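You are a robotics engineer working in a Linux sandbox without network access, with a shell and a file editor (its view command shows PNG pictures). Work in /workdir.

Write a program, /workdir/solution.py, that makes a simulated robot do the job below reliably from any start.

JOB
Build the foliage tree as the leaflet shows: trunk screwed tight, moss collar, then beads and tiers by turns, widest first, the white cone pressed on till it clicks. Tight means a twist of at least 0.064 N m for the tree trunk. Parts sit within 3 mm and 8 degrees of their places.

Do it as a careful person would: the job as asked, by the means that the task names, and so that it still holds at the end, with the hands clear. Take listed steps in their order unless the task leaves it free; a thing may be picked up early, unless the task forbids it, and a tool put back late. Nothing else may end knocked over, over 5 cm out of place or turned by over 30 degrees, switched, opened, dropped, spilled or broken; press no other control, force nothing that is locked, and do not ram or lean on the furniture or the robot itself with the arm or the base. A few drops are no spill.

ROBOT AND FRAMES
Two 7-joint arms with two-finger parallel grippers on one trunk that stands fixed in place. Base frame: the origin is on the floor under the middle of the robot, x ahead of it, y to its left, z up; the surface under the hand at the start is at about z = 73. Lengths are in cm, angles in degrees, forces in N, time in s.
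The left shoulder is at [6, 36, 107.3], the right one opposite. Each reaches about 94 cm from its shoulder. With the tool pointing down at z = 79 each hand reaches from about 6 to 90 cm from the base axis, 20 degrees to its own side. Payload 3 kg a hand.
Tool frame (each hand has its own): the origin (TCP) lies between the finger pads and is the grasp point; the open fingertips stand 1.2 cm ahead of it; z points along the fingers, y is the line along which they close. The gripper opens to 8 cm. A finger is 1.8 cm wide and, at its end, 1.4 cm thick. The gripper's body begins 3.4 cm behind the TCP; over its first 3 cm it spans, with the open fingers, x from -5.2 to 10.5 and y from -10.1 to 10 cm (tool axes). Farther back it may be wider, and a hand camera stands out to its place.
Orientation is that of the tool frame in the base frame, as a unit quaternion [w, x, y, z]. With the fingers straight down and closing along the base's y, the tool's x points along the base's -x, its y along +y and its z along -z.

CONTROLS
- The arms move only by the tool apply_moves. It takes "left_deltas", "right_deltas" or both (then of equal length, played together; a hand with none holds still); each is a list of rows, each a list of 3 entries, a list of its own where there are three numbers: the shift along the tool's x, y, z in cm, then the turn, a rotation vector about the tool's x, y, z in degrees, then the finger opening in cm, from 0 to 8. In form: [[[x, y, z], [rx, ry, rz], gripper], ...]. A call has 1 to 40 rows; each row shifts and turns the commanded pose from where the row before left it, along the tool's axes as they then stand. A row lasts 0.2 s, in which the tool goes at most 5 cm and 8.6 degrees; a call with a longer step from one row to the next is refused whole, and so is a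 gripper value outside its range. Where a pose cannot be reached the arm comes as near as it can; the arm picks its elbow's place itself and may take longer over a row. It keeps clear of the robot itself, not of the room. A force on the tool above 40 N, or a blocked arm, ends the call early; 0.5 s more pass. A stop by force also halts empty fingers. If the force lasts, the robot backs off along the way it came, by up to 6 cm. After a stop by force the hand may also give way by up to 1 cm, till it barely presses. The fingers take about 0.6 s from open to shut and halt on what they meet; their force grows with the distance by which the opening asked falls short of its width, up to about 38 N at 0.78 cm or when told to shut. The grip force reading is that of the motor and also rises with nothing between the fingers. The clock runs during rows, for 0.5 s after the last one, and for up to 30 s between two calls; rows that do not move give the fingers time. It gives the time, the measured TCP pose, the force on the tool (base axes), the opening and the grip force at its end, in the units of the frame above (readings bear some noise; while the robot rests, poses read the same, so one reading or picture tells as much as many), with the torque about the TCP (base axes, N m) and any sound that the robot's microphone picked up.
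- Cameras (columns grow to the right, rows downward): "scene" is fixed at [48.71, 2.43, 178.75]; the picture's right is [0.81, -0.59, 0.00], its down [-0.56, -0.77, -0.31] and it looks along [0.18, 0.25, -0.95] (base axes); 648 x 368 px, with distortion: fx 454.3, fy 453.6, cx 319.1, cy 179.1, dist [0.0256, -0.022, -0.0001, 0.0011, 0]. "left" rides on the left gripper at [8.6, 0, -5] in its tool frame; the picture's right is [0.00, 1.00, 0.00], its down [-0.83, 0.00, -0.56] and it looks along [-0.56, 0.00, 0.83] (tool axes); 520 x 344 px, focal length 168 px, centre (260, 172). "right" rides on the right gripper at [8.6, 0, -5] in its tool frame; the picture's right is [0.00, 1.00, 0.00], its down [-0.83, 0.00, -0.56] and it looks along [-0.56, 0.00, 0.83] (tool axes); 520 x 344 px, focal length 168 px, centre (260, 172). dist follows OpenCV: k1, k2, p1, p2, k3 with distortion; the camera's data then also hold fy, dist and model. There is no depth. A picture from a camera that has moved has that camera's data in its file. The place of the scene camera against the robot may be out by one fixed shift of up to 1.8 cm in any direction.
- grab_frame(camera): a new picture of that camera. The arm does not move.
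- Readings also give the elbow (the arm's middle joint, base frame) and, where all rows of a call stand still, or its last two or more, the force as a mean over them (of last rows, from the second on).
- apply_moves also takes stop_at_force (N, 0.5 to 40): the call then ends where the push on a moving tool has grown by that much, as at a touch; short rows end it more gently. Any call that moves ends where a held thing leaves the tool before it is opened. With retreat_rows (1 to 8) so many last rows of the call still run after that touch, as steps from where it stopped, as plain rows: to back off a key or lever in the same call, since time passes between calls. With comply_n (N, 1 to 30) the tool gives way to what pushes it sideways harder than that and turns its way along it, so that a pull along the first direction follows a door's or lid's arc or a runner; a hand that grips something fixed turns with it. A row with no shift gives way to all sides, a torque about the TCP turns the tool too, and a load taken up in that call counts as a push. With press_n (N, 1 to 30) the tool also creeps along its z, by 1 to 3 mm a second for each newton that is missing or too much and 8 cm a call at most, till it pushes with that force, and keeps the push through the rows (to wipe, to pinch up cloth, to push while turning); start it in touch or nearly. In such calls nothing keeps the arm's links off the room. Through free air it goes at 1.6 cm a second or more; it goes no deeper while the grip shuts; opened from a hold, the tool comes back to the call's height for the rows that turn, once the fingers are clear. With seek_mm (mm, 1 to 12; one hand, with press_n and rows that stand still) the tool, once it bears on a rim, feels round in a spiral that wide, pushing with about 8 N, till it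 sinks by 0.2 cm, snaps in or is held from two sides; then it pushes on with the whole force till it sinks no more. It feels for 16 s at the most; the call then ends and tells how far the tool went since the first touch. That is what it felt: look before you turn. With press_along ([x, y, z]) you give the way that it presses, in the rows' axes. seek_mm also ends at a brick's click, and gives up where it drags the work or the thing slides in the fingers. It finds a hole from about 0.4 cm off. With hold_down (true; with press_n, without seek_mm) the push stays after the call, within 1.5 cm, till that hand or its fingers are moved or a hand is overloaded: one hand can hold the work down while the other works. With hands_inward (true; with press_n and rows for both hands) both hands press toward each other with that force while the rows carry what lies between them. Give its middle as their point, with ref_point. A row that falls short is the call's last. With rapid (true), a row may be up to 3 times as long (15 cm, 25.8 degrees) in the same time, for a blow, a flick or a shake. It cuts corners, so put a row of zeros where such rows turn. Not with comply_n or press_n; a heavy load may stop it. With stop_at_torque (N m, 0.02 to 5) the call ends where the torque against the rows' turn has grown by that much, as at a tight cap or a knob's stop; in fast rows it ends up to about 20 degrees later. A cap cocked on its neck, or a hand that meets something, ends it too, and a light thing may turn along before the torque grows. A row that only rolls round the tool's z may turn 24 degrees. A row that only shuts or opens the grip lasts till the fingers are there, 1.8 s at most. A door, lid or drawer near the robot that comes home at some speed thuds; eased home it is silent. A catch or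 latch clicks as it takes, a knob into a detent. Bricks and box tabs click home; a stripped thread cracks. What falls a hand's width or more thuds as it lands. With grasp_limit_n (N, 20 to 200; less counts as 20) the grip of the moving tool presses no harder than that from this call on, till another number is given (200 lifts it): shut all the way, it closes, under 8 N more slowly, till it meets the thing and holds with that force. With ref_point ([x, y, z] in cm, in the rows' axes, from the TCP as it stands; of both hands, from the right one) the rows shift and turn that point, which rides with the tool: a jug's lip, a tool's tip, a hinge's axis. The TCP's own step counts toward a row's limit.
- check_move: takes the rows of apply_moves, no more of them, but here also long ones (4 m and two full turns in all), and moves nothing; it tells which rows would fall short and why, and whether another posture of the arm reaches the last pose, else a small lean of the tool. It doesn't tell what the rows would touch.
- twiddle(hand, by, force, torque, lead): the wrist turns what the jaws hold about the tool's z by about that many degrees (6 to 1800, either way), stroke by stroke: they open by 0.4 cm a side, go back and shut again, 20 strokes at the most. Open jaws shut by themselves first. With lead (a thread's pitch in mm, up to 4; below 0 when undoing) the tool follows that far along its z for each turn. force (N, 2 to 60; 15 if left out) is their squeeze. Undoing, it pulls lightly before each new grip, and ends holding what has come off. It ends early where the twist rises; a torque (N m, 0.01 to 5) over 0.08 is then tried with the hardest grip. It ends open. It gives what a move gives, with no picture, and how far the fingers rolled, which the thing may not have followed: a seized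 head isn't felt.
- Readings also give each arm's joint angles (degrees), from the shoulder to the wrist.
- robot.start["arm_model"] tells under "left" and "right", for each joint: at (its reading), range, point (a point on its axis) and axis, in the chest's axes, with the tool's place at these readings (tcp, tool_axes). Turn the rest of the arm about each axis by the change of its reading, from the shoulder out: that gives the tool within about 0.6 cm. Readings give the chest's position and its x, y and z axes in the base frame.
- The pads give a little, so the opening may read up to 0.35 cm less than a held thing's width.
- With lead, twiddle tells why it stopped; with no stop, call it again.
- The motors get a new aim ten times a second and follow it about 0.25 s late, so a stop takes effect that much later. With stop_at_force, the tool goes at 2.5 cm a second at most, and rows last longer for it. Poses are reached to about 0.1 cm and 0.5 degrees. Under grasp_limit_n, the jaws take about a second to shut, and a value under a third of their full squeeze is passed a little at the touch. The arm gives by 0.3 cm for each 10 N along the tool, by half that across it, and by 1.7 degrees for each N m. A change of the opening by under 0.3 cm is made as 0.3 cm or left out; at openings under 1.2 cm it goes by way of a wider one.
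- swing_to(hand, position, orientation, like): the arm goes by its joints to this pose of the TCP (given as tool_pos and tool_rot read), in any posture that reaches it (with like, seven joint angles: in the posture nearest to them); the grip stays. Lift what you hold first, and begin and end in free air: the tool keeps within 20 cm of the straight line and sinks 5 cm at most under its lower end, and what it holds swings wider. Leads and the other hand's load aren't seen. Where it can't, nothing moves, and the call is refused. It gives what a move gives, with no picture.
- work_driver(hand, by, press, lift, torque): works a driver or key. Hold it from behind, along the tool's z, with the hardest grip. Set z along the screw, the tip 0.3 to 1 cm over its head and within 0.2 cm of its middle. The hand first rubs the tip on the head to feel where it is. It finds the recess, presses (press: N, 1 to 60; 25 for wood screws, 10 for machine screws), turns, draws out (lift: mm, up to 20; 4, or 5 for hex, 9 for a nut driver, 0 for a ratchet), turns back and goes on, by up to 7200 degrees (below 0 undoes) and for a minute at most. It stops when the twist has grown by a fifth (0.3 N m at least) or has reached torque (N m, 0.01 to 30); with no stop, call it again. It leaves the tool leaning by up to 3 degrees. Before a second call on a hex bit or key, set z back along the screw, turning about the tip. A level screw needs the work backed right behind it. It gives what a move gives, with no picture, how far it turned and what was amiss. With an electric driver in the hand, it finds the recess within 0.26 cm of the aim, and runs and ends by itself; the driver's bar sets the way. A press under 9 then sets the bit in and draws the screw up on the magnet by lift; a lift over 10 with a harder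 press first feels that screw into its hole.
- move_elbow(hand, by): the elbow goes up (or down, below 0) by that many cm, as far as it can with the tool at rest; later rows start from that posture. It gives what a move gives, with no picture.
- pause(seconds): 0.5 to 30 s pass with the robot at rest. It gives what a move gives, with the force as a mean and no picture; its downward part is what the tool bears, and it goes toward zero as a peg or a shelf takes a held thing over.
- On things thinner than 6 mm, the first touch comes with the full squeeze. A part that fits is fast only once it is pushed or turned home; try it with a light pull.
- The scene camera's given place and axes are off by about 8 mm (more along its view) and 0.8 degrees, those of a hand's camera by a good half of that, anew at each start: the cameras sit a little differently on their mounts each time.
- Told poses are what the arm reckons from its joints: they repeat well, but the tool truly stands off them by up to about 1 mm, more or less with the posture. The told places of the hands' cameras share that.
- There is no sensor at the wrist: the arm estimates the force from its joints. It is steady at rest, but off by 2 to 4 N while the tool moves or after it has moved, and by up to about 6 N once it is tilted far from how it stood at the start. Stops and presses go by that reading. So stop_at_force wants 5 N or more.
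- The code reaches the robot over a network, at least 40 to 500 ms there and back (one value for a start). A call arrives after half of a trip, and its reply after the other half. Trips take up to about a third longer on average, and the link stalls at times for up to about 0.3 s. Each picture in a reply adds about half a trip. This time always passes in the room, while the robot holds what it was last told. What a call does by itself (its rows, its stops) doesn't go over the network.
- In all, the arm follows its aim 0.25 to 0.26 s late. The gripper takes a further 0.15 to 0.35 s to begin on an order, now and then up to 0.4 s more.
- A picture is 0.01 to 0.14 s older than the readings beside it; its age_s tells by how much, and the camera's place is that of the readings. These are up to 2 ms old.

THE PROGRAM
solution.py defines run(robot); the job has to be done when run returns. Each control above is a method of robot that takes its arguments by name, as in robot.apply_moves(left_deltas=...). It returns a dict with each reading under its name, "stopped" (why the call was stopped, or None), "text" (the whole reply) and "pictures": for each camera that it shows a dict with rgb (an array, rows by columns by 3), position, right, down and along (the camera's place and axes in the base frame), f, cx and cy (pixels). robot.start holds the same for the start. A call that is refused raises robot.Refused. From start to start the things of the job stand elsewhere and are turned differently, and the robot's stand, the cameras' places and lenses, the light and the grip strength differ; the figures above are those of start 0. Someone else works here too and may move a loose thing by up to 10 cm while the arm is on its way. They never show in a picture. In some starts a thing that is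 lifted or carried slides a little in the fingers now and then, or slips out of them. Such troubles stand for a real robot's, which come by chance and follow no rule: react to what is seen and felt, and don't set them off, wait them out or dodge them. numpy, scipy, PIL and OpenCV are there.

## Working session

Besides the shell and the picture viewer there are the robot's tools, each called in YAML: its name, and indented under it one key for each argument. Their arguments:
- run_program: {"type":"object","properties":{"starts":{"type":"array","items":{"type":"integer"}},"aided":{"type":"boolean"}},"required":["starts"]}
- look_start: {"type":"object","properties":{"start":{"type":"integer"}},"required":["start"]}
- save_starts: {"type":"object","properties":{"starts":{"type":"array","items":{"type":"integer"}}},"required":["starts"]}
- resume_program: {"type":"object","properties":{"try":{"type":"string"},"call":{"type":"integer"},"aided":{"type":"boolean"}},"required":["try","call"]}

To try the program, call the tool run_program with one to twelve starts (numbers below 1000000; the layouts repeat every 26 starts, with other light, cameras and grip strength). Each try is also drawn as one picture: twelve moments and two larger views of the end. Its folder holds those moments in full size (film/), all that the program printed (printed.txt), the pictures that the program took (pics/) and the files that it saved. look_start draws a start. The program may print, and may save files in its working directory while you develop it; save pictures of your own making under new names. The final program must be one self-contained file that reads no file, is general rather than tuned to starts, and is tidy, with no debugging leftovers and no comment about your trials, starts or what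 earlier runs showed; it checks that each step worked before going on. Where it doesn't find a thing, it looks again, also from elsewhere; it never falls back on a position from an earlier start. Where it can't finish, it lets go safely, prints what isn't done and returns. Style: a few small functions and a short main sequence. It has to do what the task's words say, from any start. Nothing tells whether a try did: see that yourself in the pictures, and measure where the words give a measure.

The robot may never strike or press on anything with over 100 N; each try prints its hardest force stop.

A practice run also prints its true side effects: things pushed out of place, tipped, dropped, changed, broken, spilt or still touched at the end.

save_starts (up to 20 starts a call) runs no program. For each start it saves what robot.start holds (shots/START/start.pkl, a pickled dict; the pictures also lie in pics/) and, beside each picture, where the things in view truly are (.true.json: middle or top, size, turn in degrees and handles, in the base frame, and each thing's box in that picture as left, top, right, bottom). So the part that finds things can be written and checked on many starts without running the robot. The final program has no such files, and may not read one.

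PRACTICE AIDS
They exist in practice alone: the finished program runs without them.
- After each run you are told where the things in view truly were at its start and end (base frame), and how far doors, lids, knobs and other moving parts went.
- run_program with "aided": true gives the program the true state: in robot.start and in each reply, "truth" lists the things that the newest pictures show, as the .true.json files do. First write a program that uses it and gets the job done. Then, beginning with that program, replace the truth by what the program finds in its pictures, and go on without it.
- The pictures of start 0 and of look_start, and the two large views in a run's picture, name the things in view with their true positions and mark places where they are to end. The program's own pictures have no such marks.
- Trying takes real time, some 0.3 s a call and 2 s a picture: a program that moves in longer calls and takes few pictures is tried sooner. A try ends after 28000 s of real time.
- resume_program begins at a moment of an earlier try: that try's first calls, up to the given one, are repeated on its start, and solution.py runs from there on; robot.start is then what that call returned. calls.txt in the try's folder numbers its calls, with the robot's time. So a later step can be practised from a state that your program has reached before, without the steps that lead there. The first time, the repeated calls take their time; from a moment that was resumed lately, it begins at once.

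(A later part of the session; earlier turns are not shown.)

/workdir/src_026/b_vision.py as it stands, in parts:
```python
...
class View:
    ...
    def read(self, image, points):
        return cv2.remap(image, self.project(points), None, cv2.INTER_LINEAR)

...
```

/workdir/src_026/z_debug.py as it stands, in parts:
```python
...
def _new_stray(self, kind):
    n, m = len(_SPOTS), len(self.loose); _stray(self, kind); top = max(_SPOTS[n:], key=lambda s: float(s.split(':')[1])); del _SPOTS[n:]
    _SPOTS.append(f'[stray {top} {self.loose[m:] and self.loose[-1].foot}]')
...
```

```bash
cd /workdir; cat src/d_job.py
```

```text
# ------------------------------------------------------------------------------------------------------------ looking


class Bench:
    """What is known of the board, the tree and the loose parts, and the looks that find it out."""

    high = property(lambda self: self.floor + 29)
    shoulder = property(lambda self: self.floor + BASE.height + SHOULDER)
    pin = property(lambda self: self.floor + BASE.height + TRUNK.height)
    seat = property(lambda self: self.tree(self.done + 1)[-1])
    edges = property(lambda self: np.c_[self.ahead, np.cross(UP, self.ahead)])

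    def __init__(self, robot):
        self.robot, self.arm, self.idle = robot, Arm(robot, "left"), Arm(robot, "right")
        self.done, self.setbacks, self.calibrated = 0, 0, False  # parts on the tree; setbacks in a row
        self.home, self.ahead = None, LEVEL[0]  # the working arm's shoulder; the way across the board
        self.floor, self.wall = TABLE + BOARD, np.array([0, 0, 0, 99])  # the board's level; the leaflet's plane
        self.middle = self.half = self.wood = self.base = None
        self.views, self.loose, self.holder = [], [], []

    def tree(self, count):
        """The base and the first 'count' parts at their places."""
        parts, level = [Part.at(BASE, np.r_[self.base, self.floor])], self.floor + BASE.height
        for kind in ORDER[:count]:
            parts.append(Part.at(kind, np.r_[self.base, level]))
            level += kind.height * (kind is not TRUNK)
        return parts

    def others(self, part=None):
        return [other for other in self.loose if other is not part] + self.tree(self.done)

    def room(self, things):
        return self.holder + columns(things), self.floor, self.wall

    def plan(self, places, rots, cost, opening, things):
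        return self.arm.plan(np.broadcast_to(places, (len(rots), 3)), rots, cost, self.high, opening, self.room(things))

    def margin(self, points):
        """How far inside the board's edge the points lie."""
        return np.min(self.half - np.abs((points - self.middle) @ self.edges), -1)

    def resting(self, kind, place, axis=UP):
        """A part that stands or lies on the board, or on the table beside it."""
        rise = kind.rest + kind.height / 2 if axis[2] else kind.radius
        return Part.about(kind, np.r_[place[:2], self.floor - BOARD * (self.margin(place) < 0) + rise], axis)

    def laid_flat(self, part):
        return self.resting(part.kind, part.middle, UP if part.stands else compass(bearing(part.axis)))

    def nearest(self, part):
        """The gap between a loose part and the nearest other thing, and the way from there to the part."""
        things = np.array(self.holder + columns(self.others(part)))
        gaps = (apart(np.array(columns([part]))[:, None], things) - things[:, 2]).min(0) - part.kind.radius
        return gaps.min(), compass(bearing(part.foot[:2] - things[gaps.argmin(), :2]))

    def leans(self, part):
        """Whether a loose part may rest on some other thing."""
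        return not part.stands if part.kind is TRUNK else self.nearest(part)[0] < 0.2

    def change_hands(self):
        self.arm.park(self.high)
        self.arm, self.idle = self.idle, self.arm

    def look_down(self, aim):
        rots = attitude(YAWS, 30)
        stances = self.plan(np.r_[aim[:2], self.high] - 14 * self.ahead, rots, -8 * rots[:, :, 2] @ self.ahead, 8, [])
        require(self.arm.swing(stances, self.high), "the arm can't get to where it would look from")
        return self.arm.look()

    def look_closely(self, point):
        """Two views of a point, from its left and right and from as low as the things allow."""
        things = [part.padded(1.2, 1.2) for part in self.loose] + self.tree(self.done)
        for rise, lean in product(range(0, 24, 4), (15, 35)):
            rots = attitude(YAWS, lean)
            cost = -8 * rots[:, :, 2] @ self.ahead
            sweep = [self.plan(point + rise * UP + rots @ [0, side, -4], rots, cost, 8, things) for side in (-4, 0, 4)]
            sweep = [[stance for stance in stances if stance.room > 1.5] for stances in sweep]
            clear = set.intersection(*({stance.index for stance in stances} for stances in sweep))
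            stance = self.arm.swing((stance for stance in sweep[0] if stance.index in clear), self.high)
            if stance:
                return [self.arm.look_from(stance.pos + side * stance.rot[:, 1], stance.rot) for side in (0, 8)]
        raise OutOfReach("the arm can't get to where it would look from")

    def find_board(self):
        """Seek the board to either side, till the nearer arm sees it from over its middle. The leaflet is behind it."""
        for aim in 76 * compass(np.array([20, -20, 45, -45])):
            for _ in range(4):
                if apart(aim, self.idle.shoulder) < apart(aim, self.arm.shoulder) - 3:
                    self.change_hands()
                patch = wood_patch(self.look_down(aim), chart(aim, (40, 60), self.floor))
                if not patch:
                    break
                corners, self.wood = patch
                short, long = sorted(np.diff(corners[:3], axis=0), key=np.linalg.norm)
                middle, self.ahead = np.r_[corners.mean(0), 0], np.r_[unit(short) * np.sign(short[0]), 0]
                if apart(aim, middle) < 4:
                    self.middle, self.half = middle, np.linalg.norm([short, long], axis=1) / 2
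                    self.home = self.arm.shoulder
                    normal, foot = 0.45 * UP - 0.89 * self.ahead, middle + (self.half[0] + 2) * self.ahead
                    self.wall = np.r_[normal, -normal @ (foot + (self.floor - 1) * UP)]
                    return
                aim = middle
        raise Setback("the board is not in sight")

    def spot(self, kind, levels, hidden=(), near=None, **shape):
        """The likeliest place for a thing of this kind in the overhead views, and its likeness there."""
        views = [view.without(hidden, self.floor) for view in self.views]
        grid = chart(self.middle, np.abs(self.edges[:2]) @ self.half + 12, self.floor)
        score = np.mean([likeness(views, kind, grid + level * UP, **shape) for level in levels], 0)
        ground = kind._replace(colours={"table", "wood", "gold"} - set(kind.colours))
        score = np.where(self.margin(grid) > 0, score, np.minimum(score, -likeness(views, ground, grid, **shape)) - 0.1)
        rivals = [other for other in self.loose if (other.kind in TIERS) == (kind in TIERS)]
        score -= sum(apart(grid, other.foot) < other.kind.radius + 0.7 for other in rivals)
        score -= (grid @ self.wall[:3] + self.wall[3] < 1) | (near is not None and apart(grid, near) > 11)
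        return grid.reshape(-1, 3)[score.argmax()], score.max()

    def survey(self, sighted):
        """Look over the whole board, after a setback from elsewhere, for the parts that are still loose."""
        shift, spread = ((0, 0.55), (3, 0.4), (-4, 0.7))[self.setbacks % 3]
        middle, along = self.middle + shift * self.ahead, spread * self.half[1] * self.edges[:, 1]
        self.views, self.loose = [self.look_down(middle + side * along) for side in (0, 1, -1)], []
        for view in self.views:
            view.name_colours(self.wood)
        if not sighted:
            self.find_base()
        if not self.done:
            self.find_trunk()
        hidden = columns(self.others()) + self.holder
        for kind in sorted(ORDER[max(1, self.done):], key=lambda kind: -kind.radius):
            foot, score = self.spot(kind, [1.2 if kind in TIERS else 0.7], hidden)
            if score > (0.2 if kind is CONE and self.margin(foot) > 0 else 0.32):
                self.loose.append(self.resting(kind, foot))
                hidden += [(*foot[:2], 0.8, self.floor + 2)] * (kind in TIERS)
            elif kind not in TIERS:
                self.find_stray(kind)

    def find_base(self):
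        crown, level = (CROWN, 6.5) if TIERS[0] in ORDER[:self.done] else (BASE, 3.7)
        foot, score = self.spot(crown, [level], near=self.base)
        require(score > 0.4, "the tree's base is not in sight")
        if not self.done or apart(foot, self.base) > 2.5:
            self.base = foot[:2]
            require(not self.done, "the tree has been moved")

    def find_trunk(self):
        """The trunk stands in its holder or on the base, or else it lies somewhere."""
        foot = self.spot(TRUNK, range(5, 15))[0]
        on_base = apart(foot, self.base) < BASE.radius
        trunk, score = fit(self.views, Part.at(TRUNK, foot + on_base * (BASE.height + 0.3) * UP), 1.5 * LEVEL)
        if score < 0.55:
            heading, middle, _ = best((heading, *self.spot(TRUNK, [1, 2.5], span=7, heading=heading))
                                      for heading in range(0, 180, 10))
            lying = Part.about(TRUNK, middle + 2 * UP, compass(heading))
            trunk, score = best([(trunk, score), fit(self.views, lying, 1.5 * np.eye(3), 0.3)])
        require(score > 0.4, "the trunk is not in sight")
        if trunk.stands and not self.holder:
            self.holder = [(*foot[:2], 3, self.floor + HOLDER)]
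        self.loose.append(trunk)

    def find_stray(self, kind):
        """Seek a small part on top of other things, the cone also by its white end. Colour can't tell on the holder."""
        if self.holder and self.done and self.setbacks % 4 == 2:
            x, y, _, top = self.holder[0]
            self.loose.append(Part.at(kind, np.array([x, y, top])))
            return
        known = self.tree(self.done)[1:2] + [part for part in self.loose if part.kind in (kind, TRUNK)]
        look, levels = kind, np.arange(0, self.seat.foot[2] - self.floor + 1.5)
        if kind is CONE and self.setbacks % 2:
            look, levels = kind._replace(colours=("grey",)), levels[:3]
        hidden = columns(known) + self.holder
        level, foot, score = best((z, *self.spot(look, [z], hidden, self.base if z > 3 else None)) for z in levels)
        if score > 0.3:
            self.loose.append(Part.at(kind, foot + (level - 0.7) * UP))

    def odd_poses(self, views, part, flat):
        """Fits of a part that does not simply stand on the board: lying, raised or, a tier, aslant."""
        kind, guesses = part.kind, [part, Part(part.kind, part.ends + UP if part.stands else part.ends[::-1])]
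        if part.stands and kind in (BEAD, CONE):
            axes = compass(bearing(self.home - part.foot) + np.arange(-75, 90 if kind is BEAD else 270, 30))
            guesses += [Part.at(kind, part.foot + kind.radius * UP - back * axis, axis)
                        for axis, back in product(axes, np.arange(0.6, kind.height, 2.3))]
        fits = [fit(views, guess, np.diag([1, 1, 1.6]), 0.35 * (not guess.stands)) for guess in guesses]
        if kind in TIERS and not flat:
            slope = self.nearest(part)[1] / kind.radius
            guesses = [Part.at(kind, part.foot + rise * UP, unit(UP + rise * slope)) for rise in np.arange(0, 3.3, 0.8)]
            fits += [fit(views, guess, np.diag([2.2, 2.2, 0.4])) for guess in guesses]
        return [(each, score) for each, score in fits if each.middle[2] > self.laid_flat(each).middle[2] - 0.5]

    def examine(self, part):
        """Single out a loose part, and see from close by how it stands or lies."""
        kind, flat, self.loose = part.kind, not self.leans(part), [other for other in self.loose if other is not part]
        top = part.ends[1] + 3 * UP * (kind in TIERS and not flat) if part.stands else part.middle + 6 * UP
        views = self.look_closely(top)
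        found, score = fit(views, part, 1.2 * LEVEL, profile=TIP if kind is TRUNK and flat else None)
        fits = [(found, score + 0.03 * flat)]
        if not flat or score < 0.55 and kind is not TRUNK:
            fits += self.odd_poses(views, part, flat)
        found, score = best((each, score + 0.05 * (each.stands and kind is BEAD)) for each, score in fits)
        require(score > (0.53 if kind in TIERS else 0.42), f"the {kind.name} has gone from its place")
        off_level = np.abs(self.laid_flat(found).ends - found.ends)[:, 2].max()
        return self.laid_flat(found) if off_level < (0.7 if flat else 0.4) else found

    def calibrate(self):
        """Feel the board's level beside the collar, and find the camera's mount from views of it from two sides."""
        arm, collar, views = self.arm, next((part for part in self.loose if part.kind is COLLAR), None), []
        require(collar, "the moss collar is not in sight")
        things = [part.padded(5) if part.kind is TRUNK else part for part in self.others(collar)]
        collar = fit(self.views, collar, [*(1.5 * LEVEL), 3 * UP])[0]
        places, rots, _ = grips(collar)
        stances = self.plan(places, rots, 3 * np.abs(rots[:, 2, 0]), 8, things)
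        for _ in range(2):
            stance = arm.swing(stances, self.high)
            require(stance, "there is no room to look round the moss collar")
            for side, rise in ((0, 16), (-5, 7), (5, 7), (0, 3)):
                views.append(arm.look_from(stance.pos + side * stance.rot[:, 1] + rise * UP, stance.rot))
            stances = [opposite for opposite in stances if opposite.rot[:, 1] @ stance.rot[:, 1] < -0.9]
        require(arm.feel(5, step=0.15), "the fingers did not find the board")
        arm.rest()
        floor = arm.pos[2] - tip_drop(arm.rot)
        arm.rise(arm.pos[2] + 5)
        mount, worst = solve_mount(views, Part.at(COLLAR, np.r_[collar.foot[:2], floor]), arm.mount)
        require(worst < 6, "the views of the moss collar disagree")
        arm.mount, self.floor, self.holder, self.calibrated = mount, floor, [], True

    def sight_trunk(self, views):
        """Measure where the trunk stands. False if it isn't about where it was."""
        profile = ((0.76, 13.4),) + TIP[1:] if self.seat.foot[2] > self.shoulder - 3 else TIP
        tip, score = best(fit(views, self.tree(1)[1], reach * LEVEL, profile=profile) for reach in (1.2, 2.5))
        if score > 0.57:
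            self.base = tip.foot[:2]
        return score > 0.57

    def inspect(self):
        """Look at the tree, and count the next part as done if it is home. False if the tree isn't where it was."""
        cone = ORDER[self.done] is CONE
        views = self.look_closely(np.r_[self.base, self.pin + 4 * cone])
        sighted = cone and is_home(views, self.seat, self.wood) or self.sight_trunk(views)
        if sighted and is_home(views, self.seat, self.wood) and (self.arm.snapped or not cone):
            self.done += 1
        return sighted


# ----------------------------------------------------------------------------------------------------------- handling

AROUND = np.r_[[0 * UP], 0.16 * compass(np.arange(0, 360, 60)), 0.32 * compass(np.arange(0, 360, 40))]


class Handler(Bench):
    """Taking, carrying and setting down parts."""

    load = property(lambda self: Part(self.held.kind, self.arm.pos + self.held.ends @ self.arm.rot.T))
    holding = property(lambda self: self.held is not None and self.arm.gap > 0.6 * self.held.kind.width)
< truncated lines 253-265 >
...rots)), held.kind.width + 1.2, things)

    def approaches(self, part, things, tried=()):
        """The stances in which the part can be gripped among the things; those like the ones tried come late."""
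        places, rots, cost = grips(part)
        cost += sum(1.5 * np.prod(np.sum(rots * rot, 1), 1) ** 4 for rot in tried)
        return self.plan(places, rots, cost, part.kind.width + 1.6, [other.short_of(part) for other in things])

    def choose(self, part, goal, things):
        """The stances in which to take the part so that it can be brought to its goal."""
        serves = {}
        for stance in self.approaches(part, self.others(), self.tried):
            held = part.in_tool(stance.pos, stance.rot)
            hold = tuple(held.ends.round(1).ravel())
            if hold not in serves:
                serves[hold] = self.deliveries(held, stance.rot, goal, things)
            if serves[hold]:
                yield stance

    def take(self, part, goal, things):
        """Look at the part once more from just above it, and grip it. False if no grip would get it to its goal."""
        arm, kind, tall = self.arm, part.kind, part.kind is TRUNK and part.stands
        stance = arm.swing(self.choose(part, goal, things), self.high)
        if not stance:
            return False
        self.tried.append(stance.rot)
        view = arm.look_from(stance.pos + (7 if tall else 4.5) * UP, stance.rot)
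        found, score = fit([view], part, 0.8 * LEVEL, profile=TIP if tall else None)
        require(score > 0.42, f"the {kind.name} has gone from its place")
        pos, arm.opening = stance.pos + found.foot - part.foot, kind.width + 1.6
        arm.settle(pos + (3 if tall else 1.2) * UP, stance.rot)
        arm.feel(arm.pos[2] - pos[2], step=0.3)
        require(arm.pos[2] - pos[2] < 0.8, f"the fingers landed on something by the {kind.name}")
        self.seize(found)
        self.source, self.tried = found, []
        return True

    def seize(self, part):
        """Shut the fingers on the part, which brings it to the middle between them."""
        arm = self.arm
        arm.grip(0)
        require(-0.6 < arm.gap - part.kind.width < 0.3, f"the fingers missed the {part.kind.name}")
        self.taken, self.held = arm.rot, Part(part.kind, part.in_tool(arm.pos, arm.rot).ends * [1, 0, 1])

    def carry(self, goal, level, things):
        """Bring the held part's foot to a level over its goal."""
        stance = self.arm.swing(self.deliveries(self.held, self.taken, goal, things), self.high)
        require(stance, f"the {goal.kind.name} can't be brought to its place")
        self.arm.settle(np.r_[goal.foot[:2], level], stance.rot, self.held.foot)

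    def glide(self, goal):
        """Carry the held part low to over its goal, so that it can't fall far. False if no way is clear."""
        arm, room = self.arm, self.room([part.padded(2, 2) for part in self.others()])
        stances = self.deliveries(self.held, self.taken, goal, self.others())
        stances.sort(key=lambda stance: -np.sum(stance.rot * arm.rot))
        for rise, stance in product((5, 10, 15), stances[:24]):
            pos = stance.pos + rise * UP
            if pos[2] > arm.pos[2] + 3 and stance.room > 2 and arm.has_way(pos, stance.rot, room):
                arm.rise(pos[2])
                arm.go(pos, stance.rot, force=20)
                return True
        return False

    def touch_off(self, level, side, lift):
        """Feel for a known level that far to one side, to learn how far the held part has slid in the fingers."""
        arm = self.arm
        arm.settle(arm.pos + side * arm.rot[:, 1], arm.rot)
        touched = arm.feel(self.load.foot[2] - level + 0.7, step=0.2)
        require(touched and self.holding, f"the {self.held.kind.name} finds no footing")
        arm.rest()
        self.held = Part(self.held.kind, self.held.ends - (self.load.foot[2] - level) * arm.rot[2])
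        arm.go(arm.pos + lift * UP)

    def lower(self, goal, rim):
        """Lower the held part from over a rim toward its goal, feeling round till it is well past the rim."""
        rot, level = turning(self.load.axis, goal.axis) @ self.arm.rot, rim + 0.6
        for offset in AROUND:
            self.arm.settle(np.r_[goal.foot[:2], level] + offset, rot, self.held.foot)
            self.arm.feel(level - goal.foot[2], step=0.2)
            require(self.holding, f"the {goal.kind.name} slipped out")
            if self.load.foot[2] < max(goal.foot[2] + 0.7, rim - 1.8):
                return
            level = self.load.foot[2] + 0.4
        raise Setback(f"the {goal.kind.name} does not go on")

    def release(self):
        """Let go, rise clear and open wide."""
        self.arm.grip(self.held.kind.width + 1.4 if self.held else max(self.arm.opening, self.arm.gap + 1.4))
        self.held = None
        self.arm.move(np.r_[self.arm.pos[:2], min(self.high, self.arm.pos[2] + 6)])
        self.arm.opening = 8

    def set_down(self, goal):
        """Put the held part on the board, or the trunk into its holder."""
        level = goal.foot[2]
        if goal.kind not in (BEAD, CONE) or not self.glide(goal):
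            self.carry(goal, level + HOLDER + 1.5, self.others())
        if any(apart(goal.foot, np.array(holder)) < 1 for holder in self.holder):
            self.lower(Part(goal.kind, goal.ends + UP), level + HOLDER + 0.5)
        self.arm.feel(self.load.foot[2] - level + (2 if goal.kind is TRUNK else -0.05))
        self.release()

    def recover(self):
        """Put back what the hand still holds, and get it free."""
        with suppress(Setback, self.robot.Refused):
            if self.holding:
                self.set_down(self.source)
        if self.holding:
            self.arm.feel(self.arm.pos[2] - self.floor, step=0.5)
        self.release()

    def free_places(self, part):
        """Clear places on the board: first roomy ones near the working arm, last those behind the tree."""
        grid = chart(self.middle, (50, 50), self.floor)[::6, ::6].reshape(-1, 3)
        grid = grid[(self.margin(grid) > 4.3) & (apart(grid, self.base) > 18.3)]
        things = np.array(self.holder + columns(self.others()))
        room = (apart(grid[:, None], things) - things[:, 2]).min(1)
        behind = (grid[:, :2] - self.base) @ self.ahead[:2] > 8
        cost = (apart(grid, self.home) + 0.3 * apart(grid, part.foot) + 30 * behind
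                - 2 * self.margin(grid).clip(0, 9) - 20 * room.clip(0, 5.3))
        return [grid[i] for i in np.argsort(cost) if room[i] > max(part.kind.radius + 1, 3.8)]

    def relocate(self, part):
        """Move a part to where it is easy to take. A lying trunk is stood up, a smaller part turned toward the arm."""
        for place in self.free_places(part)[::3]:
            axis = UP if part.stands or part.kind is TRUNK else compass(bearing(self.home - place))
            goal = self.resting(part.kind, place, axis)
            if self.take(part, goal, self.others()):
                self.set_down(goal)
                self.placed.append(place)
                return
        raise OutOfReach(f"the {part.kind.name} is out of the hand's reach")

    def make_way(self, part):
        """For a part that the hand can't get at: move its neighbour aside, or have the other arm bring it."""
        body = np.array(columns([part]))
        near = [other for other in self.loose if apart(body, other.middle).min() < other.kind.radius + 4]
        if near and self.setbacks % 2 == 0:
            self.loose.append(part)
            self.relocate(self.examine(near[self.setbacks // 2 % len(near)]))
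            return
        self.change_hands()
        try:
            self.relocate(self.examine(part))
        finally:
            self.recover()
            self.change_hands()

    def cramped(self, due):
        """A part, besides the one due, that can be taken now but hardly once the tree has grown; or None."""
        parts = [part for part in self.loose if part.kind is not TRUNK and part is not due]
        for part in reversed(parts):
            if any(apart(part.foot, place) < 1.5 for place in self.placed):
                continue
            grown = self.tree(max(i for i, kind in enumerate(ORDER) if kind is part.kind))
            later = self.approaches(part, [other for other in parts if other is not part] + grown)
            awkward = not later or later[0].room <= 2 or part.kind not in TIERS and self.leans(part)
            if awkward and self.approaches(part, self.others(part)):
                return part
        return None


# ----------------------------------------------------------------------------------------------------------- building


class Job(Handler):
    """The steps of the work."""

    def __init__(self, robot):
        super().__init__(robot)
        self.rounds, self.fumbled = 0, False  # rounds since the tree last grew; whether a part may be on the tip

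    def advance(self):
        """Check the last step, look over the board and do the next thing."""
        if self.middle is None:
            self.find_board()
        if self.done and self.fumbled:
            self.free_tip()
        sighted = self.done > 0 and self.inspect()
        if self.done == len(ORDER):
            return
        self.survey(sighted)
        if not self.calibrated:
            self.calibrate()
            return
        part = self.next_part()
        if part.stands and self.setbacks < 4 and self.rounds < 12 and (cramped := self.cramped(part)):
            self.relocate(self.examine(cramped))
        elif part.kind is TRUNK and part.stands and apart(part.foot, self.base) < 0.8:
            self.screw_trunk()
        else:
            self.fetch(part)

    def next_part(self):
        """Of the parts that could come next, the one most in the way; after many setbacks, the others in turn."""
        kind = ORDER[self.done]
        parts = [part for part in self.loose if part.kind is kind]
        parts.sort(key=lambda part: (not self.leans(part), apart(part.foot, self.base)))
        self.fumbled = not parts
        require(parts, f"the {kind.name} is not in sight")
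        return parts[max(0, self.setbacks - 4) % len(parts)]

    def fetch(self, part):
        """Take the part and put it on, or else get it to a better place."""
        kind, level = part.kind, self.seat.foot[2]
        level = level if kind in (TRUNK, CONE) else max(level + 0.2, self.pin - 3.9 - kind.tips)
        try:
            part, goal = self.examine(part), Part.at(kind, np.r_[self.base, level])
            things = [other for other in self.others() if other.kind is not TRUNK]
            if self.leans(part) or not self.take(part, goal, things):
                self.relocate(part)
                return
        except OutOfReach:
            self.make_way(part)
            return
        self.fumbled = True
        (self.stand_trunk if kind is TRUNK else self.mount_part)(goal, things)
        self.fumbled = False
        self.release()

    def stand_trunk(self, goal, things):
        """Stand the trunk on the base's stud."""
        arm, top = self.arm, self.floor + BASE.height
        self.carry(goal, top + STUD + 2, things)
        self.touch_off(top, 3, STUD + 0.8)
        view = arm.look()
        trunk, score = fit([view], self.load, tilt=0.07, pivot=0.83, profile=FOOT)
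        require(score > 0.4, "the trunk sits badly in the fingers")
        base, score = fit([view], self.tree(0)[0], 1.2 * LEVEL)
        require(score > 0.33, "the base has gone from its place")
        self.held = trunk.in_tool(arm.pos, arm.rot)
        self.lower(Part.at(TRUNK, np.r_[base.foot[:2], goal.foot[2]]), top + STUD)
        require(self.load.foot[2] > top + 0.22, "the trunk has missed the stud")

    def straddle(self, level, opening, turn=0):
        """Bring the fingers straight down round the trunk's tip, to have their ends at that level."""
        pos, rots = np.r_[self.base, level + 1.2], attitude(YAWS, 0)
        stances = self.plan(pos, rots, -3 * np.abs(rots[:, :, 1] @ compass(turn + 90)), opening, self.tree(0))
        stance = self.arm.swing(stances, self.high)
        require(stance, "the trunk is out of the hand's reach")
        self.arm.opening = opening
        self.arm.settle(pos + 4.5 * UP, stance.rot)
        self.arm.feel(4.5, step=0.3)

    def screw_trunk(self):
        views = self.look_closely(np.r_[self.base, self.pin + 0.4])
        require(self.sight_trunk(views), "the trunk is not standing on the base")
        self.straddle(self.shoulder - 2.2, 6)
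        turn = dict(hand=self.arm.side, by=1800, force=15, torque=0.11, lead=1.25)
        stopped = next(filter(None, (self.arm.call("twiddle", **turn) for _ in range(4))), "")
        self.release()
        require("torque asked" in stopped, "the trunk does not get tight")
        self.done, self.fumbled = 1, False

    def mount_part(self, goal, things):
        """Thread a ring onto the trunk, to slide home from there, or put the cone on."""
        self.carry(goal, self.pin + 2, things)
        self.touch_off(self.pin, 0.85 if goal.kind is CONE else 1.1, 0.6)
        self.arm.snapped = False
        self.lower(goal, self.pin)
        if goal.kind is CONE:
            self.press_cone()

    def press_cone(self):
        for force in (25, 35):
            if not self.arm.snapped:
                self.arm.feel(1.2, step=0.1, force=force)
        require(self.arm.snapped, "the cone does not click")

    def free_tip(self):
        """Pinch at the tip from two sides: a fallen ring that is caught there is put back, the cone pressed on."""
        kind, self.fumbled = ORDER[self.done], False
        level = np.clip(self.seat.ends[1, 2] + 0.2, self.shoulder - 0.8, self.shoulder + 0.7)
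        for turn in (0, 90):
            self.straddle(level, kind.width + 2.4, turn)
            self.arm.grip(kind.width - 0.7)
            if self.arm.gap > kind.width - 0.45:
                self.seize(Part.at(kind, np.r_[self.base, self.arm.pos[2] - 1.2 - kind.tips]))
                if kind is CONE:
                    self.press_cone()
                    self.release()
                else:
                    self.recover()
                return
            self.release()


def run(robot):
    job, complaint = Job(robot), "no headway"
    job.idle.park(job.high)
    while job.done < len(ORDER) and job.rounds < 30:
        done = job.done
        try:
            job.advance()
            job.setbacks = 0
        except (Setback, robot.Refused) as trouble:
            complaint, job.setbacks = str(trouble), job.setbacks + 1
            print("Setback:", complaint)
            job.recover()
        job.rounds = 0 if job.done > done else job.rounds + 1
    job.arm.park(job.high + 4)
    left = ", ".join(kind.name for kind in ORDER[job.done:])
    print(f"Not done ({complaint}): {left}." if left else "The tree is built.")
```

```bash
cd /workdir; python - <<'E'
p='src/z_debug.py'; s=open(p).read()
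s=s.replace("key=lambda s: float(s.split(':')[1])); del","key=lambda s: float(s.split(':')[1]), default='holder'); del")
open(p,'w').write(s)
E
cat dev/res314.py; sed -n 250,268p src/d_job.py; ./build.sh "src/z_debug.py dev/res314.py"
```

```text
_START = {'stopped': None, 'clock': 0.0, 'left_tool_pos': [45.02, 39.84, 110.53], 'left_tool_rot': [0.0, 0.0, 1.0, 0.0], 'left_force': [0.0, 0.0, 0.0], 'left_moment': [0.0, 0.0, 0.0], 'left_finger_gap': 8.0, 'left_grasp_force': 0.0, 'left_joint angles': [-6.5, -29.0, 0.8, 142.4, 0.4, 66.6, -6.0], 'left_elbow': [-2.12, 35.0, 138.9], 'right_tool_pos': [64.12, -10.47, 108.49], 'right_tool_rot': [0.0, 0.0, 1.0, 0.0], 'right_force': [0.0, 0.0, 0.0], 'right_moment': [0.0, 0.0, 0.0], 'right_finger_gap': 8.0, 'right_grasp_force': 0.0, 'right_joint angles': [19.3, 14.6, 4.9, 97.2, -1.3, 68.2, 24.6], 'right_elbow': [20.8, -30.11, 135.79], 'chest position': [0.01, -0.0, 107.29], 'chest axes': [[1.0, 0.0, 0.0], [0.0, 1.0, 0.0], [0.0, 0.0, 1.0]], 'pictures': {'scene': {'position': [47.41, 30.56, 180.99], 'right': [-0.0798, -0.9968, 0.0], 'down': [-0.9713, 0.0777, -0.2247], 'along': [0.224, -0.0179, -0.9744]}, 'right': {'position': [55.4, -10.42, 113.59], 'right': [-0.0004, 1.0, -0.001], 'down': [0.827, 0.0008, 0.5622], 'along': [0.5622, -0.0006, -0.827]}, 'left': {'position': [36.5, 39.71, 115.6], 'right': [-0.0007, 1.0, -0.0011], 'down': [0.8273, 0.0012, 0.5619], 'along': [0.5619, -0.0006, -0.8273]}}, 'arm_model': {'left': {'at': [-6.53, -29.03, 0.8, 142.45, 0.42, 66.58, -5.98], 'range': [[-164.0, 164.0], [-99.0, 99.0], [-164.0, 164.0], [6.0, 174.0], [-164.0, 164.0], [-33.0, 179.0], [-209.0, 119.0]], 'point': [[6.0, 36.0, 0.0], [6.0, 36.0, 0.0], [-9.24, 34.26, 27.63], [-2.06, 34.96, 31.63], [36.25, 38.92, 23.94], [36.25, 38.92, 23.94], [45.01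, 39.84, 13.24]], 'axis': [[0.0, 0.0, -1.0], [-0.1137, 0.9935, 0.0], [0.4822, 0.0552, -0.8743], [-0.1016, 0.9948, 0.0068], [-0.9126, -0.0959, 0.3974], [-0.1045, 0.9945, 0.0], [-0.0001, -0.0001, 1.0]], 'slides': [False, False, False, False, False, False, False], 'tcp': [45.01, 39.85, 3.24], 'tool_axes': [[-1.0, -0.0003, -0.0001], [-0.0003, 1.0, 0.0001], [0.0001, 0.0001, -1.0]]}, 'right': {'at': [19.3, 14.65, 4.92, 97.21, -1.34, 68.19, 24.57], 'range': [[-164.0, 164.0], [-99.0, 99.0], [-164.0, 164.0], [6.0, 174.0], [-164.0, 164.0], [-33.0, 179.0], [-209.0, 119.0]], 'point': [[6.0, -36.0, 0.0], [6.0, -36.0, 0.0], [13.54, -33.36, 30.57], [20.81, -30.06, 28.5], [56.11, -14.14, 21.89], [56.11, -14.14, 21.89], [64.11, -10.48, 11.2]], 'axis': [[0.0, 0.0, 1.0], [-0.3305, 0.9438, 0.0], [0.2386, 0.0836, 0.9675], [-0.4077, 0.9129, 0.0217], [0.8445, 0.386, -0.3713], [-0.4157, 0.9095, 0.0], [0.0002, 0.0001, -1.0]], 'slides': [False, False, False, False, False, False, False], 'tcp': [64.11, -10.48, 1.2], 'tool_axes': [[-1.0, 0.0001, -0.0002], [0.0001, 1.0, 0.0001], [0.0002, 0.0001, -1.0]]}}}
def _restore(job, robot, done=8):
    job.arm.state = job.idle.state = robot.start
    job.arm.mount, job.wood, job.middle, job.half, job.ahead, job.wall = map(np.array, [[9.083976375256128, -0.7418813882123856, -4.988229226989667, -0.4608466060303115, -0.4730705460514473, 1.5257347897591567], [-0.4527984857559204, -0.2962492108345032, 2.608506441116333], [75.7332763671875, 25.851016998291016, 0.0], [16.161603927612305, 40.91492462158203], [0.9999818205833435, 0.0060241627506911755, 0.0], [-0.8899838328361511, -0.005361504852771759, 0.45, 50.8088153360557]])
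    job.base, job.holder, job.done, job.calibrated, job.home = np.array([67.6, 27.5]), [(67.7, 16.0, 3, 77.1)], done, True, job.arm.shoulder
_plain_init = Job.__init__
def _resumed_init(self, robot):
    class Early:
        start = _START
    _plain_init(self, Early)
    self.robot = self.arm.robot = self.idle.robot = robot
    _restore(self, robot)
Job.__init__ = _resumed_init

    load = property(lambda self: Part(self.held.kind, self.arm.pos + self.held.ends @ self.arm.rot.T))
    holding = property(lambda self: self.held is not None and self.arm.gap > 0.6 * self.held.kind.width)

    def __init__(self, robot):
        super().__init__(robot)
        self.held = self.source = self.taken = None  # the part in the tool frame; where it was; the tool's axes then
        self.tried, self.placed = [], []  # the tool's axes in grips that failed; where parts were set aside

    def deliveries(self, held, rot, goal, things):
        """The stances that bring a part, taken with the tool axes rot, to its goal."""
        heading, axis, yaws = bearing(rot @ held.axis), UP, YAWS
        if not goal.stands:
            axis, yaws = compass(heading), bearing(goal.axis) - heading + np.array([-20, 0, 20])
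        rots = Rotation.from_rotvec(np.outer(yaws, UP), degrees=True).as_matrix() @ turning(rot @ held.axis, axis) @ rot
        return self.plan(goal.foot - rots @ held.foot, rots, np.zeros(len(rots)), held.kind.width + 1.2, things)

    def approaches(self, part, things, tried=()):
        """The stances in which the part can be gripped among the things; those like the ones tried come late."""
1169 solution.py
```

resume_program:
  try: "026_start314"
  call: 903
  aided: true

```text
start 314: the program ran to its end; ended at 2499 s after 364 calls; force stops 0; side effects: none; picture: runs/031_start314/film.png
truly, at the start (base frame, cm): moss collar middle [67.2, 40.0, 74.6], turned -90.0 degrees; spacer bead middle [79.7, 33.3, 74.7], turned -90.0 degrees; widest tier middle [82.7, 58.0, 75.2], turned -90.0 degrees; spacer bead middle [79.6, 27.5, 74.7], turned -90.0 degrees; wide tier middle [83.7, -3.5, 74.9], turned -90.0 degrees; spacer bead middle [79.7, 21.7, 74.7], turned -90.0 degrees; middle tier middle [81.7, 11.3, 75.2], turned -90.0 degrees; spacer bead middle [70.2, 9.0, 74.7], turned -90.0 degrees; narrow tier middle [79.7, 42.7, 74.9], turned -90.0 degrees; spacer bead middle [72.3, 3.0, 74.7], turned -90.0 degrees; narrowest tier middle [69.2, 50.0, 75.2], turned -90.0 degrees; tree trunk middle [67.7, 16.0, 81.7], turned -90.0 degrees; white cone topper middle [85.4, 30.5, 76.2], turned -90.0 degrees; concrete tree base middle [67.7, 27.5, 76.8], turned -90.0 degrees
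truly, at the end (base frame, cm): widest tier middle [67.6, 27.5, 80.5], turned -111.0 degrees; wide tier middle [67.6, 27.5, 83.4], turned -14.0 degrees; middle tier middle [67.6, 27.5, 85.7], turned -57.0 degrees; narrow tier middle [67.6, 27.5, 88.6], turned 137.0 degrees; narrowest tier middle [67.6, 27.5, 90.9], turned -7.0 degrees; white cone topper middle [67.6, 27.5, 94.4], turned -112.0 degrees; concrete tree base middle [67.6, 27.5, 76.8], turned -91.0 degrees
[69] Setback: the bead is not in sight
[106] Setback: the bead is not in sight
[364] The tree is built.
```

```bash
cd /workdir; grep -v '^  #' runs/031_start314/notes.txt | cut -c1-220 | head -70
```

```text
FIT inspect/sight_trunk trunk pic1 score 0.84 foot [67.52 27.71 78.1 ] moved [-0.08  0.21  0.  ] axis [0. 0. 1.] err [-0.18  0.31] top 0.00 tilt 0
FIT inspect/sight_trunk trunk pic1 score 0.84 foot [67.53 27.71 78.1 ] moved [-0.07  0.21  0.  ] axis [0. 0. 1.] err [-0.17  0.31] top 0.00 tilt 0
INSPECTED done 9 base [67.52 27.71]
SURVEY done=9 pic4 narrow ti(79.1,42.6):0.51 narrowest(69.3,50.1):0.66 bead(61.3,-11.4):0.24 [stray bead(66.6,20.6):0.29 []] white con(67.6,58.1):0.48
FIT fetch/examine narrow tier pic6 score 0.85 foot [79.73 42.95 74.4 ] moved [0.65 0.36 0.  ] axis [0. 0. 1.] err [0.03 0.25] top 0.00 tilt 0
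EXAMINED narrow tier [79.73 42.95 74.4 ] [0. 0. 1.] err [0.03 0.25] top 0.00 tilt 0
SWING fetch/take room 5.1 z [ 0.11 -0.33 -0.94] y [-0.95 -0.31  0.  ] q [-6. 36. -5. 74. 25. 69. 89.]
FIT fetch/take narrow tier pic7 score 0.87 foot [79.75 42.92 74.4 ] moved [ 0.02 -0.03  0.  ] axis [0. 0. 1.] err [0.05 0.22] top 0.00 tilt 0
SWING fetch/mount_part/carry room 5.6 z [-0.35  0.   -0.94] y [0. 1. 0.] q [ 6. 28.  1. 83.  2. 90.  7.]
TOUCHED narrow tier slid -0.08 [67.57 28.81 93.88]
LOWERED narrow tier [67.62 27.66 88.72] goal [67.52 27.71 88.6 ]
FIT inspect/sight_trunk trunk pic9 score 0.89 foot [67.54 27.69 78.1 ] moved [ 0.02 -0.02  0.  ] axis [0. 0. 1.] err [-0.16  0.19] top 0.00 tilt 0
FIT inspect/sight_trunk trunk pic9 score 0.89 foot [67.54 27.69 78.1 ] moved [ 0.01 -0.02  0.  ] axis [0. 0. 1.] err [-0.16  0.19] top 0.00 tilt 0
INSPECTED done 10 base [67.54 27.69]
SURVEY done=10 pic12 narrowest(69.3,50.1):0.65 bead(72.6,18.6):0.22 [stray bead(66.3,20.6):0.25 []] white con(67.3,58.1):0.52
PRINT Setback: the bead is not in sight
SWING free_tip/straddle room 17.5 z [ 0.  0. -1.] y [ 0. -1.  0.] q [   8.   14.    0.  105.    0.   60. -172.]
SWING free_tip/straddle room 17.5 z [ 0.  0. -1.] y [ 0.99 -0.1   0.  ] q [  8.  14.   0. 105.   0.  60. -88.]
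FIT inspect/sight_trunk trunk pic14 score 0.83 foot [67.52 27.68 78.1 ] moved [-0.03 -0.01  0.  ] axis [0. 0. 1.] err [-0.18  0.18] top 0.00 tilt 0
FIT inspect/sight_trunk trunk pic14 score 0.83 foot [67.52 27.68 78.1 ] moved [-0.03 -0.    0.  ] axis [0. 0. 1.] err [-0.18  0.18] top 0.00 tilt 0
INSPECTED done 10 base [67.52 27.68]
SURVEY done=10 pic17 narrowest(69.3,50.1):0.64 bead(61.3,-11.4):0.25 [stray bead(61.1,-12.2):0.26 []] white con(67.6,58.1):0.55
PRINT Setback: the bead is not in sight
SWING free_tip/straddle room 17.5 z [ 0.  0. -1.] y [ 0. -1.  0.] q [   8.   14.    0.  106.    0.   60. -172.]
SWING free_tip/straddle room 17.5 z [ 0.  0. -1.] y [ 0.99 -0.1   0.  ] q [  8.  14.   0. 106.   0.  60. -88.]
FIT inspect/sight_trunk trunk pic19 score 0.84 foot [67.5  27.67 78.1 ] moved [-0.02 -0.01  0.  ] axis [0. 0. 1.] err [-0.2   0.17] top 0.00 tilt 0
FIT inspect/sight_trunk trunk pic19 score 0.84 foot [67.5  27.67 78.1 ] moved [-0.02 -0.01  0.  ] axis [0. 0. 1.] err [-0.2   0.17] top 0.00 tilt 0
INSPECTED done 10 base [67.5  27.67]
SURVEY done=10 pic22 narrowest(69.1,50.1):0.62 bead(73.1,18.3):0.21 [stray holder [67.7 16.  77.1]] white con(67.3,58.1):0.39
FIT fetch/examine bead pic24 score 0.56 foot [67.17 15.21 77.1 ] moved [-0.53 -0.79  0.  ] axis [0. 0. 1.] err [-0.13  0.11] top 0.00 tilt 0
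FIT fetch/examine/odd_poses bead pic24 score 0.57 foot [67.18 15.22 77.16] moved [-0.52 -0.78  0.06] axis [0. 0. 1.] err [-0.12  0.12] top 0.06 tilt 0
FIT fetch/examine/odd_poses bead pic24 score 0.57 foot [67.17 15.22 77.15] moved [-0.53 -0.78 -0.95] axis [0. 0. 1.] err [-0.13  0.12] top 0.05 tilt 0
FIT fetch/examine/odd_poses bead pic24 score 0.47 foot [67.07 14.46 77.79] moved [-0.6  -0.94 -0.61] axis [ 0.11  0.94 -0.34] err [-0.16 -0.08] top -0.51 tilt 0
FIT fetch/examine/odd_poses bead pic24 score 0.43 foot [67.44 15.07 77.36] moved [-0.53 -0.39 -1.04] axis [-0.27  0.9  -0.36] err [-0.01  0.51] top -0.94 tilt 0
FIT fetch/examine/odd_poses bead pic24 score 0.51 foot [67.9  15.38 77.22] moved [-0.3  -0.29 -1.18] axis [-0.81  0.52  0.28] err [0.12 0.6 ] top -0.73 tilt 0
FIT fetch/examine/odd_poses bead pic24 score 0.44 foot [68.23 15.63 77.11] moved [-0.07 -0.34 -1.29] axis [-0.98 -0.06  0.19] err [0.34 0.49] top -0.96 tilt 0
FIT fetch/examine/odd_poses bead pic24 score 0.42 foot [67.07 15.26 76.94] moved [-1.17 -1.01 -1.46] axis [-0.93 -0.18  0.31] err [-0.79  0.06] top -0.99 tilt 0
FIT fetch/examine/odd_poses bead pic24 score 0.47 foot [67.26 15.4  77.48] moved [-0.77 -1.11 -0.92] axis [-0.39 -0.92 -0.06] err [-0.28 -0.26] top -0.82 tilt 0
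EXAMINED bead [67.17 15.22 77.15] [0. 0. 1.] err [-0.13  0.12] top 0.05 tilt 0
SWING fetch/relocate/take room 3.0 z [ 0.07  0.64 -0.77] y [ 0.99 -0.1   0.  ] q [ 28.  29.   1.  87. -37.  84. -56.]
FIT fetch/relocate/take bead pic25 score 0.57 foot [67.15 15.08 77.15] moved [-0.02 -0.14  0.  ] axis [0. 0. 1.] err [-0.15 -0.02] top 0.05 tilt 0
GLIDE bead True [69.19  7.31 85.84] [ 32.1  53.    2.1  70.4 -37.1  80.6 -48.1]
FIT inspect/sight_trunk trunk pic27 score 0.85 foot [67.5  27.69 78.1 ] moved [0.   0.02 0.  ] axis [0. 0. 1.] err [-0.2   0.19] top 0.00 tilt 0
FIT inspect/sight_trunk trunk pic27 score 0.85 foot [67.5  27.69 78.1 ] moved [0.   0.01 0.  ] axis [0. 0. 1.] err [-0.2   0.19] top 0.00 tilt 0
INSPECTED done 10 base [67.5  27.69]
SURVEY done=10 pic30 narrowest(69.3,50.1):0.64 bead(69.1,7.6):0.64 white con(67.3,58.1):0.55
FIT fetch/examine bead pic32 score 0.70 foot [69.01  7.43 74.1 ] moved [-0.07 -0.16  0.  ] axis [0. 0. 1.] err [-0.19  0.13] top 0.00 tilt 0
EXAMINED bead [69.01  7.43 74.1 ] [0. 0. 1.] err [-0.19  0.13] top 0.00 tilt 0
SWING fetch/take room 5.3 z [ 0.11  0.33 -0.94] y [ 0.95 -0.31 -0.  ] q [ 24.  30.   7.  82. -24.  74. -70.]
FIT fetch/take bead pic33 score 0.73 foot [69.03  7.3  74.1 ] moved [ 0.02 -0.13  0.  ] axis [0. 0. 1.] err [-0.17 -0.  ] top 0.00 tilt 0
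SWING fetch/mount_part/carry room 5.2 z [-0.33  0.07 -0.94] y [ 0.21  0.98 -0.  ] q [ 9. 28. -1. 83. -1. 89. -4.]
TOUCHED bead slid -0.09 [67.77 28.69 93.84]
LOWERED bead [67.59 27.51 89.74] goal [67.5  27.69 89.7 ]
FIT inspect/sight_trunk trunk pic35 score 0.80 foot [67.44 27.69 78.1 ] moved [-0.06 -0.    0.  ] axis [0. 0. 1.] err [-0.16  0.19] top 0.00 tilt 0
FIT inspect/sight_trunk trunk pic35 score 0.80 foot [67.44 27.69 78.1 ] moved [-0.06  0.    0.  ] axis [0. 0. 1.] err [-0.16  0.19] top 0.00 tilt 0
INSPECTED done 11 base [67.44 27.69]
SURVEY done=11 pic38 narrowest(69.3,50.1):0.62 white con(67.3,58.1):0.49
FIT fetch/examine narrowest tier pic40 score 0.75 foot [69.07 50.15 74.9 ] moved [-0.26  0.06  0.  ] axis [0. 0. 1.] err [-0.13  0.15] top 0.00 tilt 0
EXAMINED narrowest tier [69.07 50.15 74.9 ] [0. 0. 1.] err [-0.13  0.15] top 0.00 tilt 0
SWING fetch/take room 6.3 z [ 0.04  0.34 -0.94] y [ 0.99 -0.1   0.  ] q [-13.  17.   6. 104. -25.  57. -90.]
FIT fetch/take narrowest tier pic41 score 0.77 foot [69.04 50.03 74.9 ] moved [-0.02 -0.12  0.  ] axis [0. 0. 1.] err [-0.16  0.03] top 0.00 tilt 0
SWING fetch/mount_part/carry room 5.4 z [-0.33  0.07 -0.94] y [ 0.21  0.98 -0.  ] q [ 9. 28. -1. 83. -1. 89. -4.]
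TOUCHED narrowest tier slid 0.07 [67.69 28.79 93.79]
LOWERED narrowest tier [67.53 27.62 90.91] goal [67.44 27.69 90.9 ]
FIT inspect/sight_trunk trunk pic43 score 0.71 foot [67.45 27.7  78.1 ] moved [0.01 0.01 0.  ] axis [0. 0. 1.] err [-0.15  0.2 ] top 0.00 tilt 0
FIT inspect/sight_trunk trunk pic43 score 0.71 foot [67.46 27.7  78.1 ] moved [0.02 0.01 0.  ] axis [0. 0. 1.] err [-0.14  0.2 ] top 0.00 tilt 0
INSPECTED done 12 base [67.46 27.7 ]
SURVEY done=12 pic46 white con(67.3,58.1):0.51
FIT fetch/examine white cone pic48 score 0.60 foot [67.36 58.78 74.1 ] moved [0.04 0.69 0.  ] axis [0. 0. 1.] err [-0.24  0.18] top 0.00 tilt 0
EXAMINED white cone [67.36 58.78 74.1 ] [0. 0. 1.] err [-0.24  0.18] top 0.00 tilt 0
```

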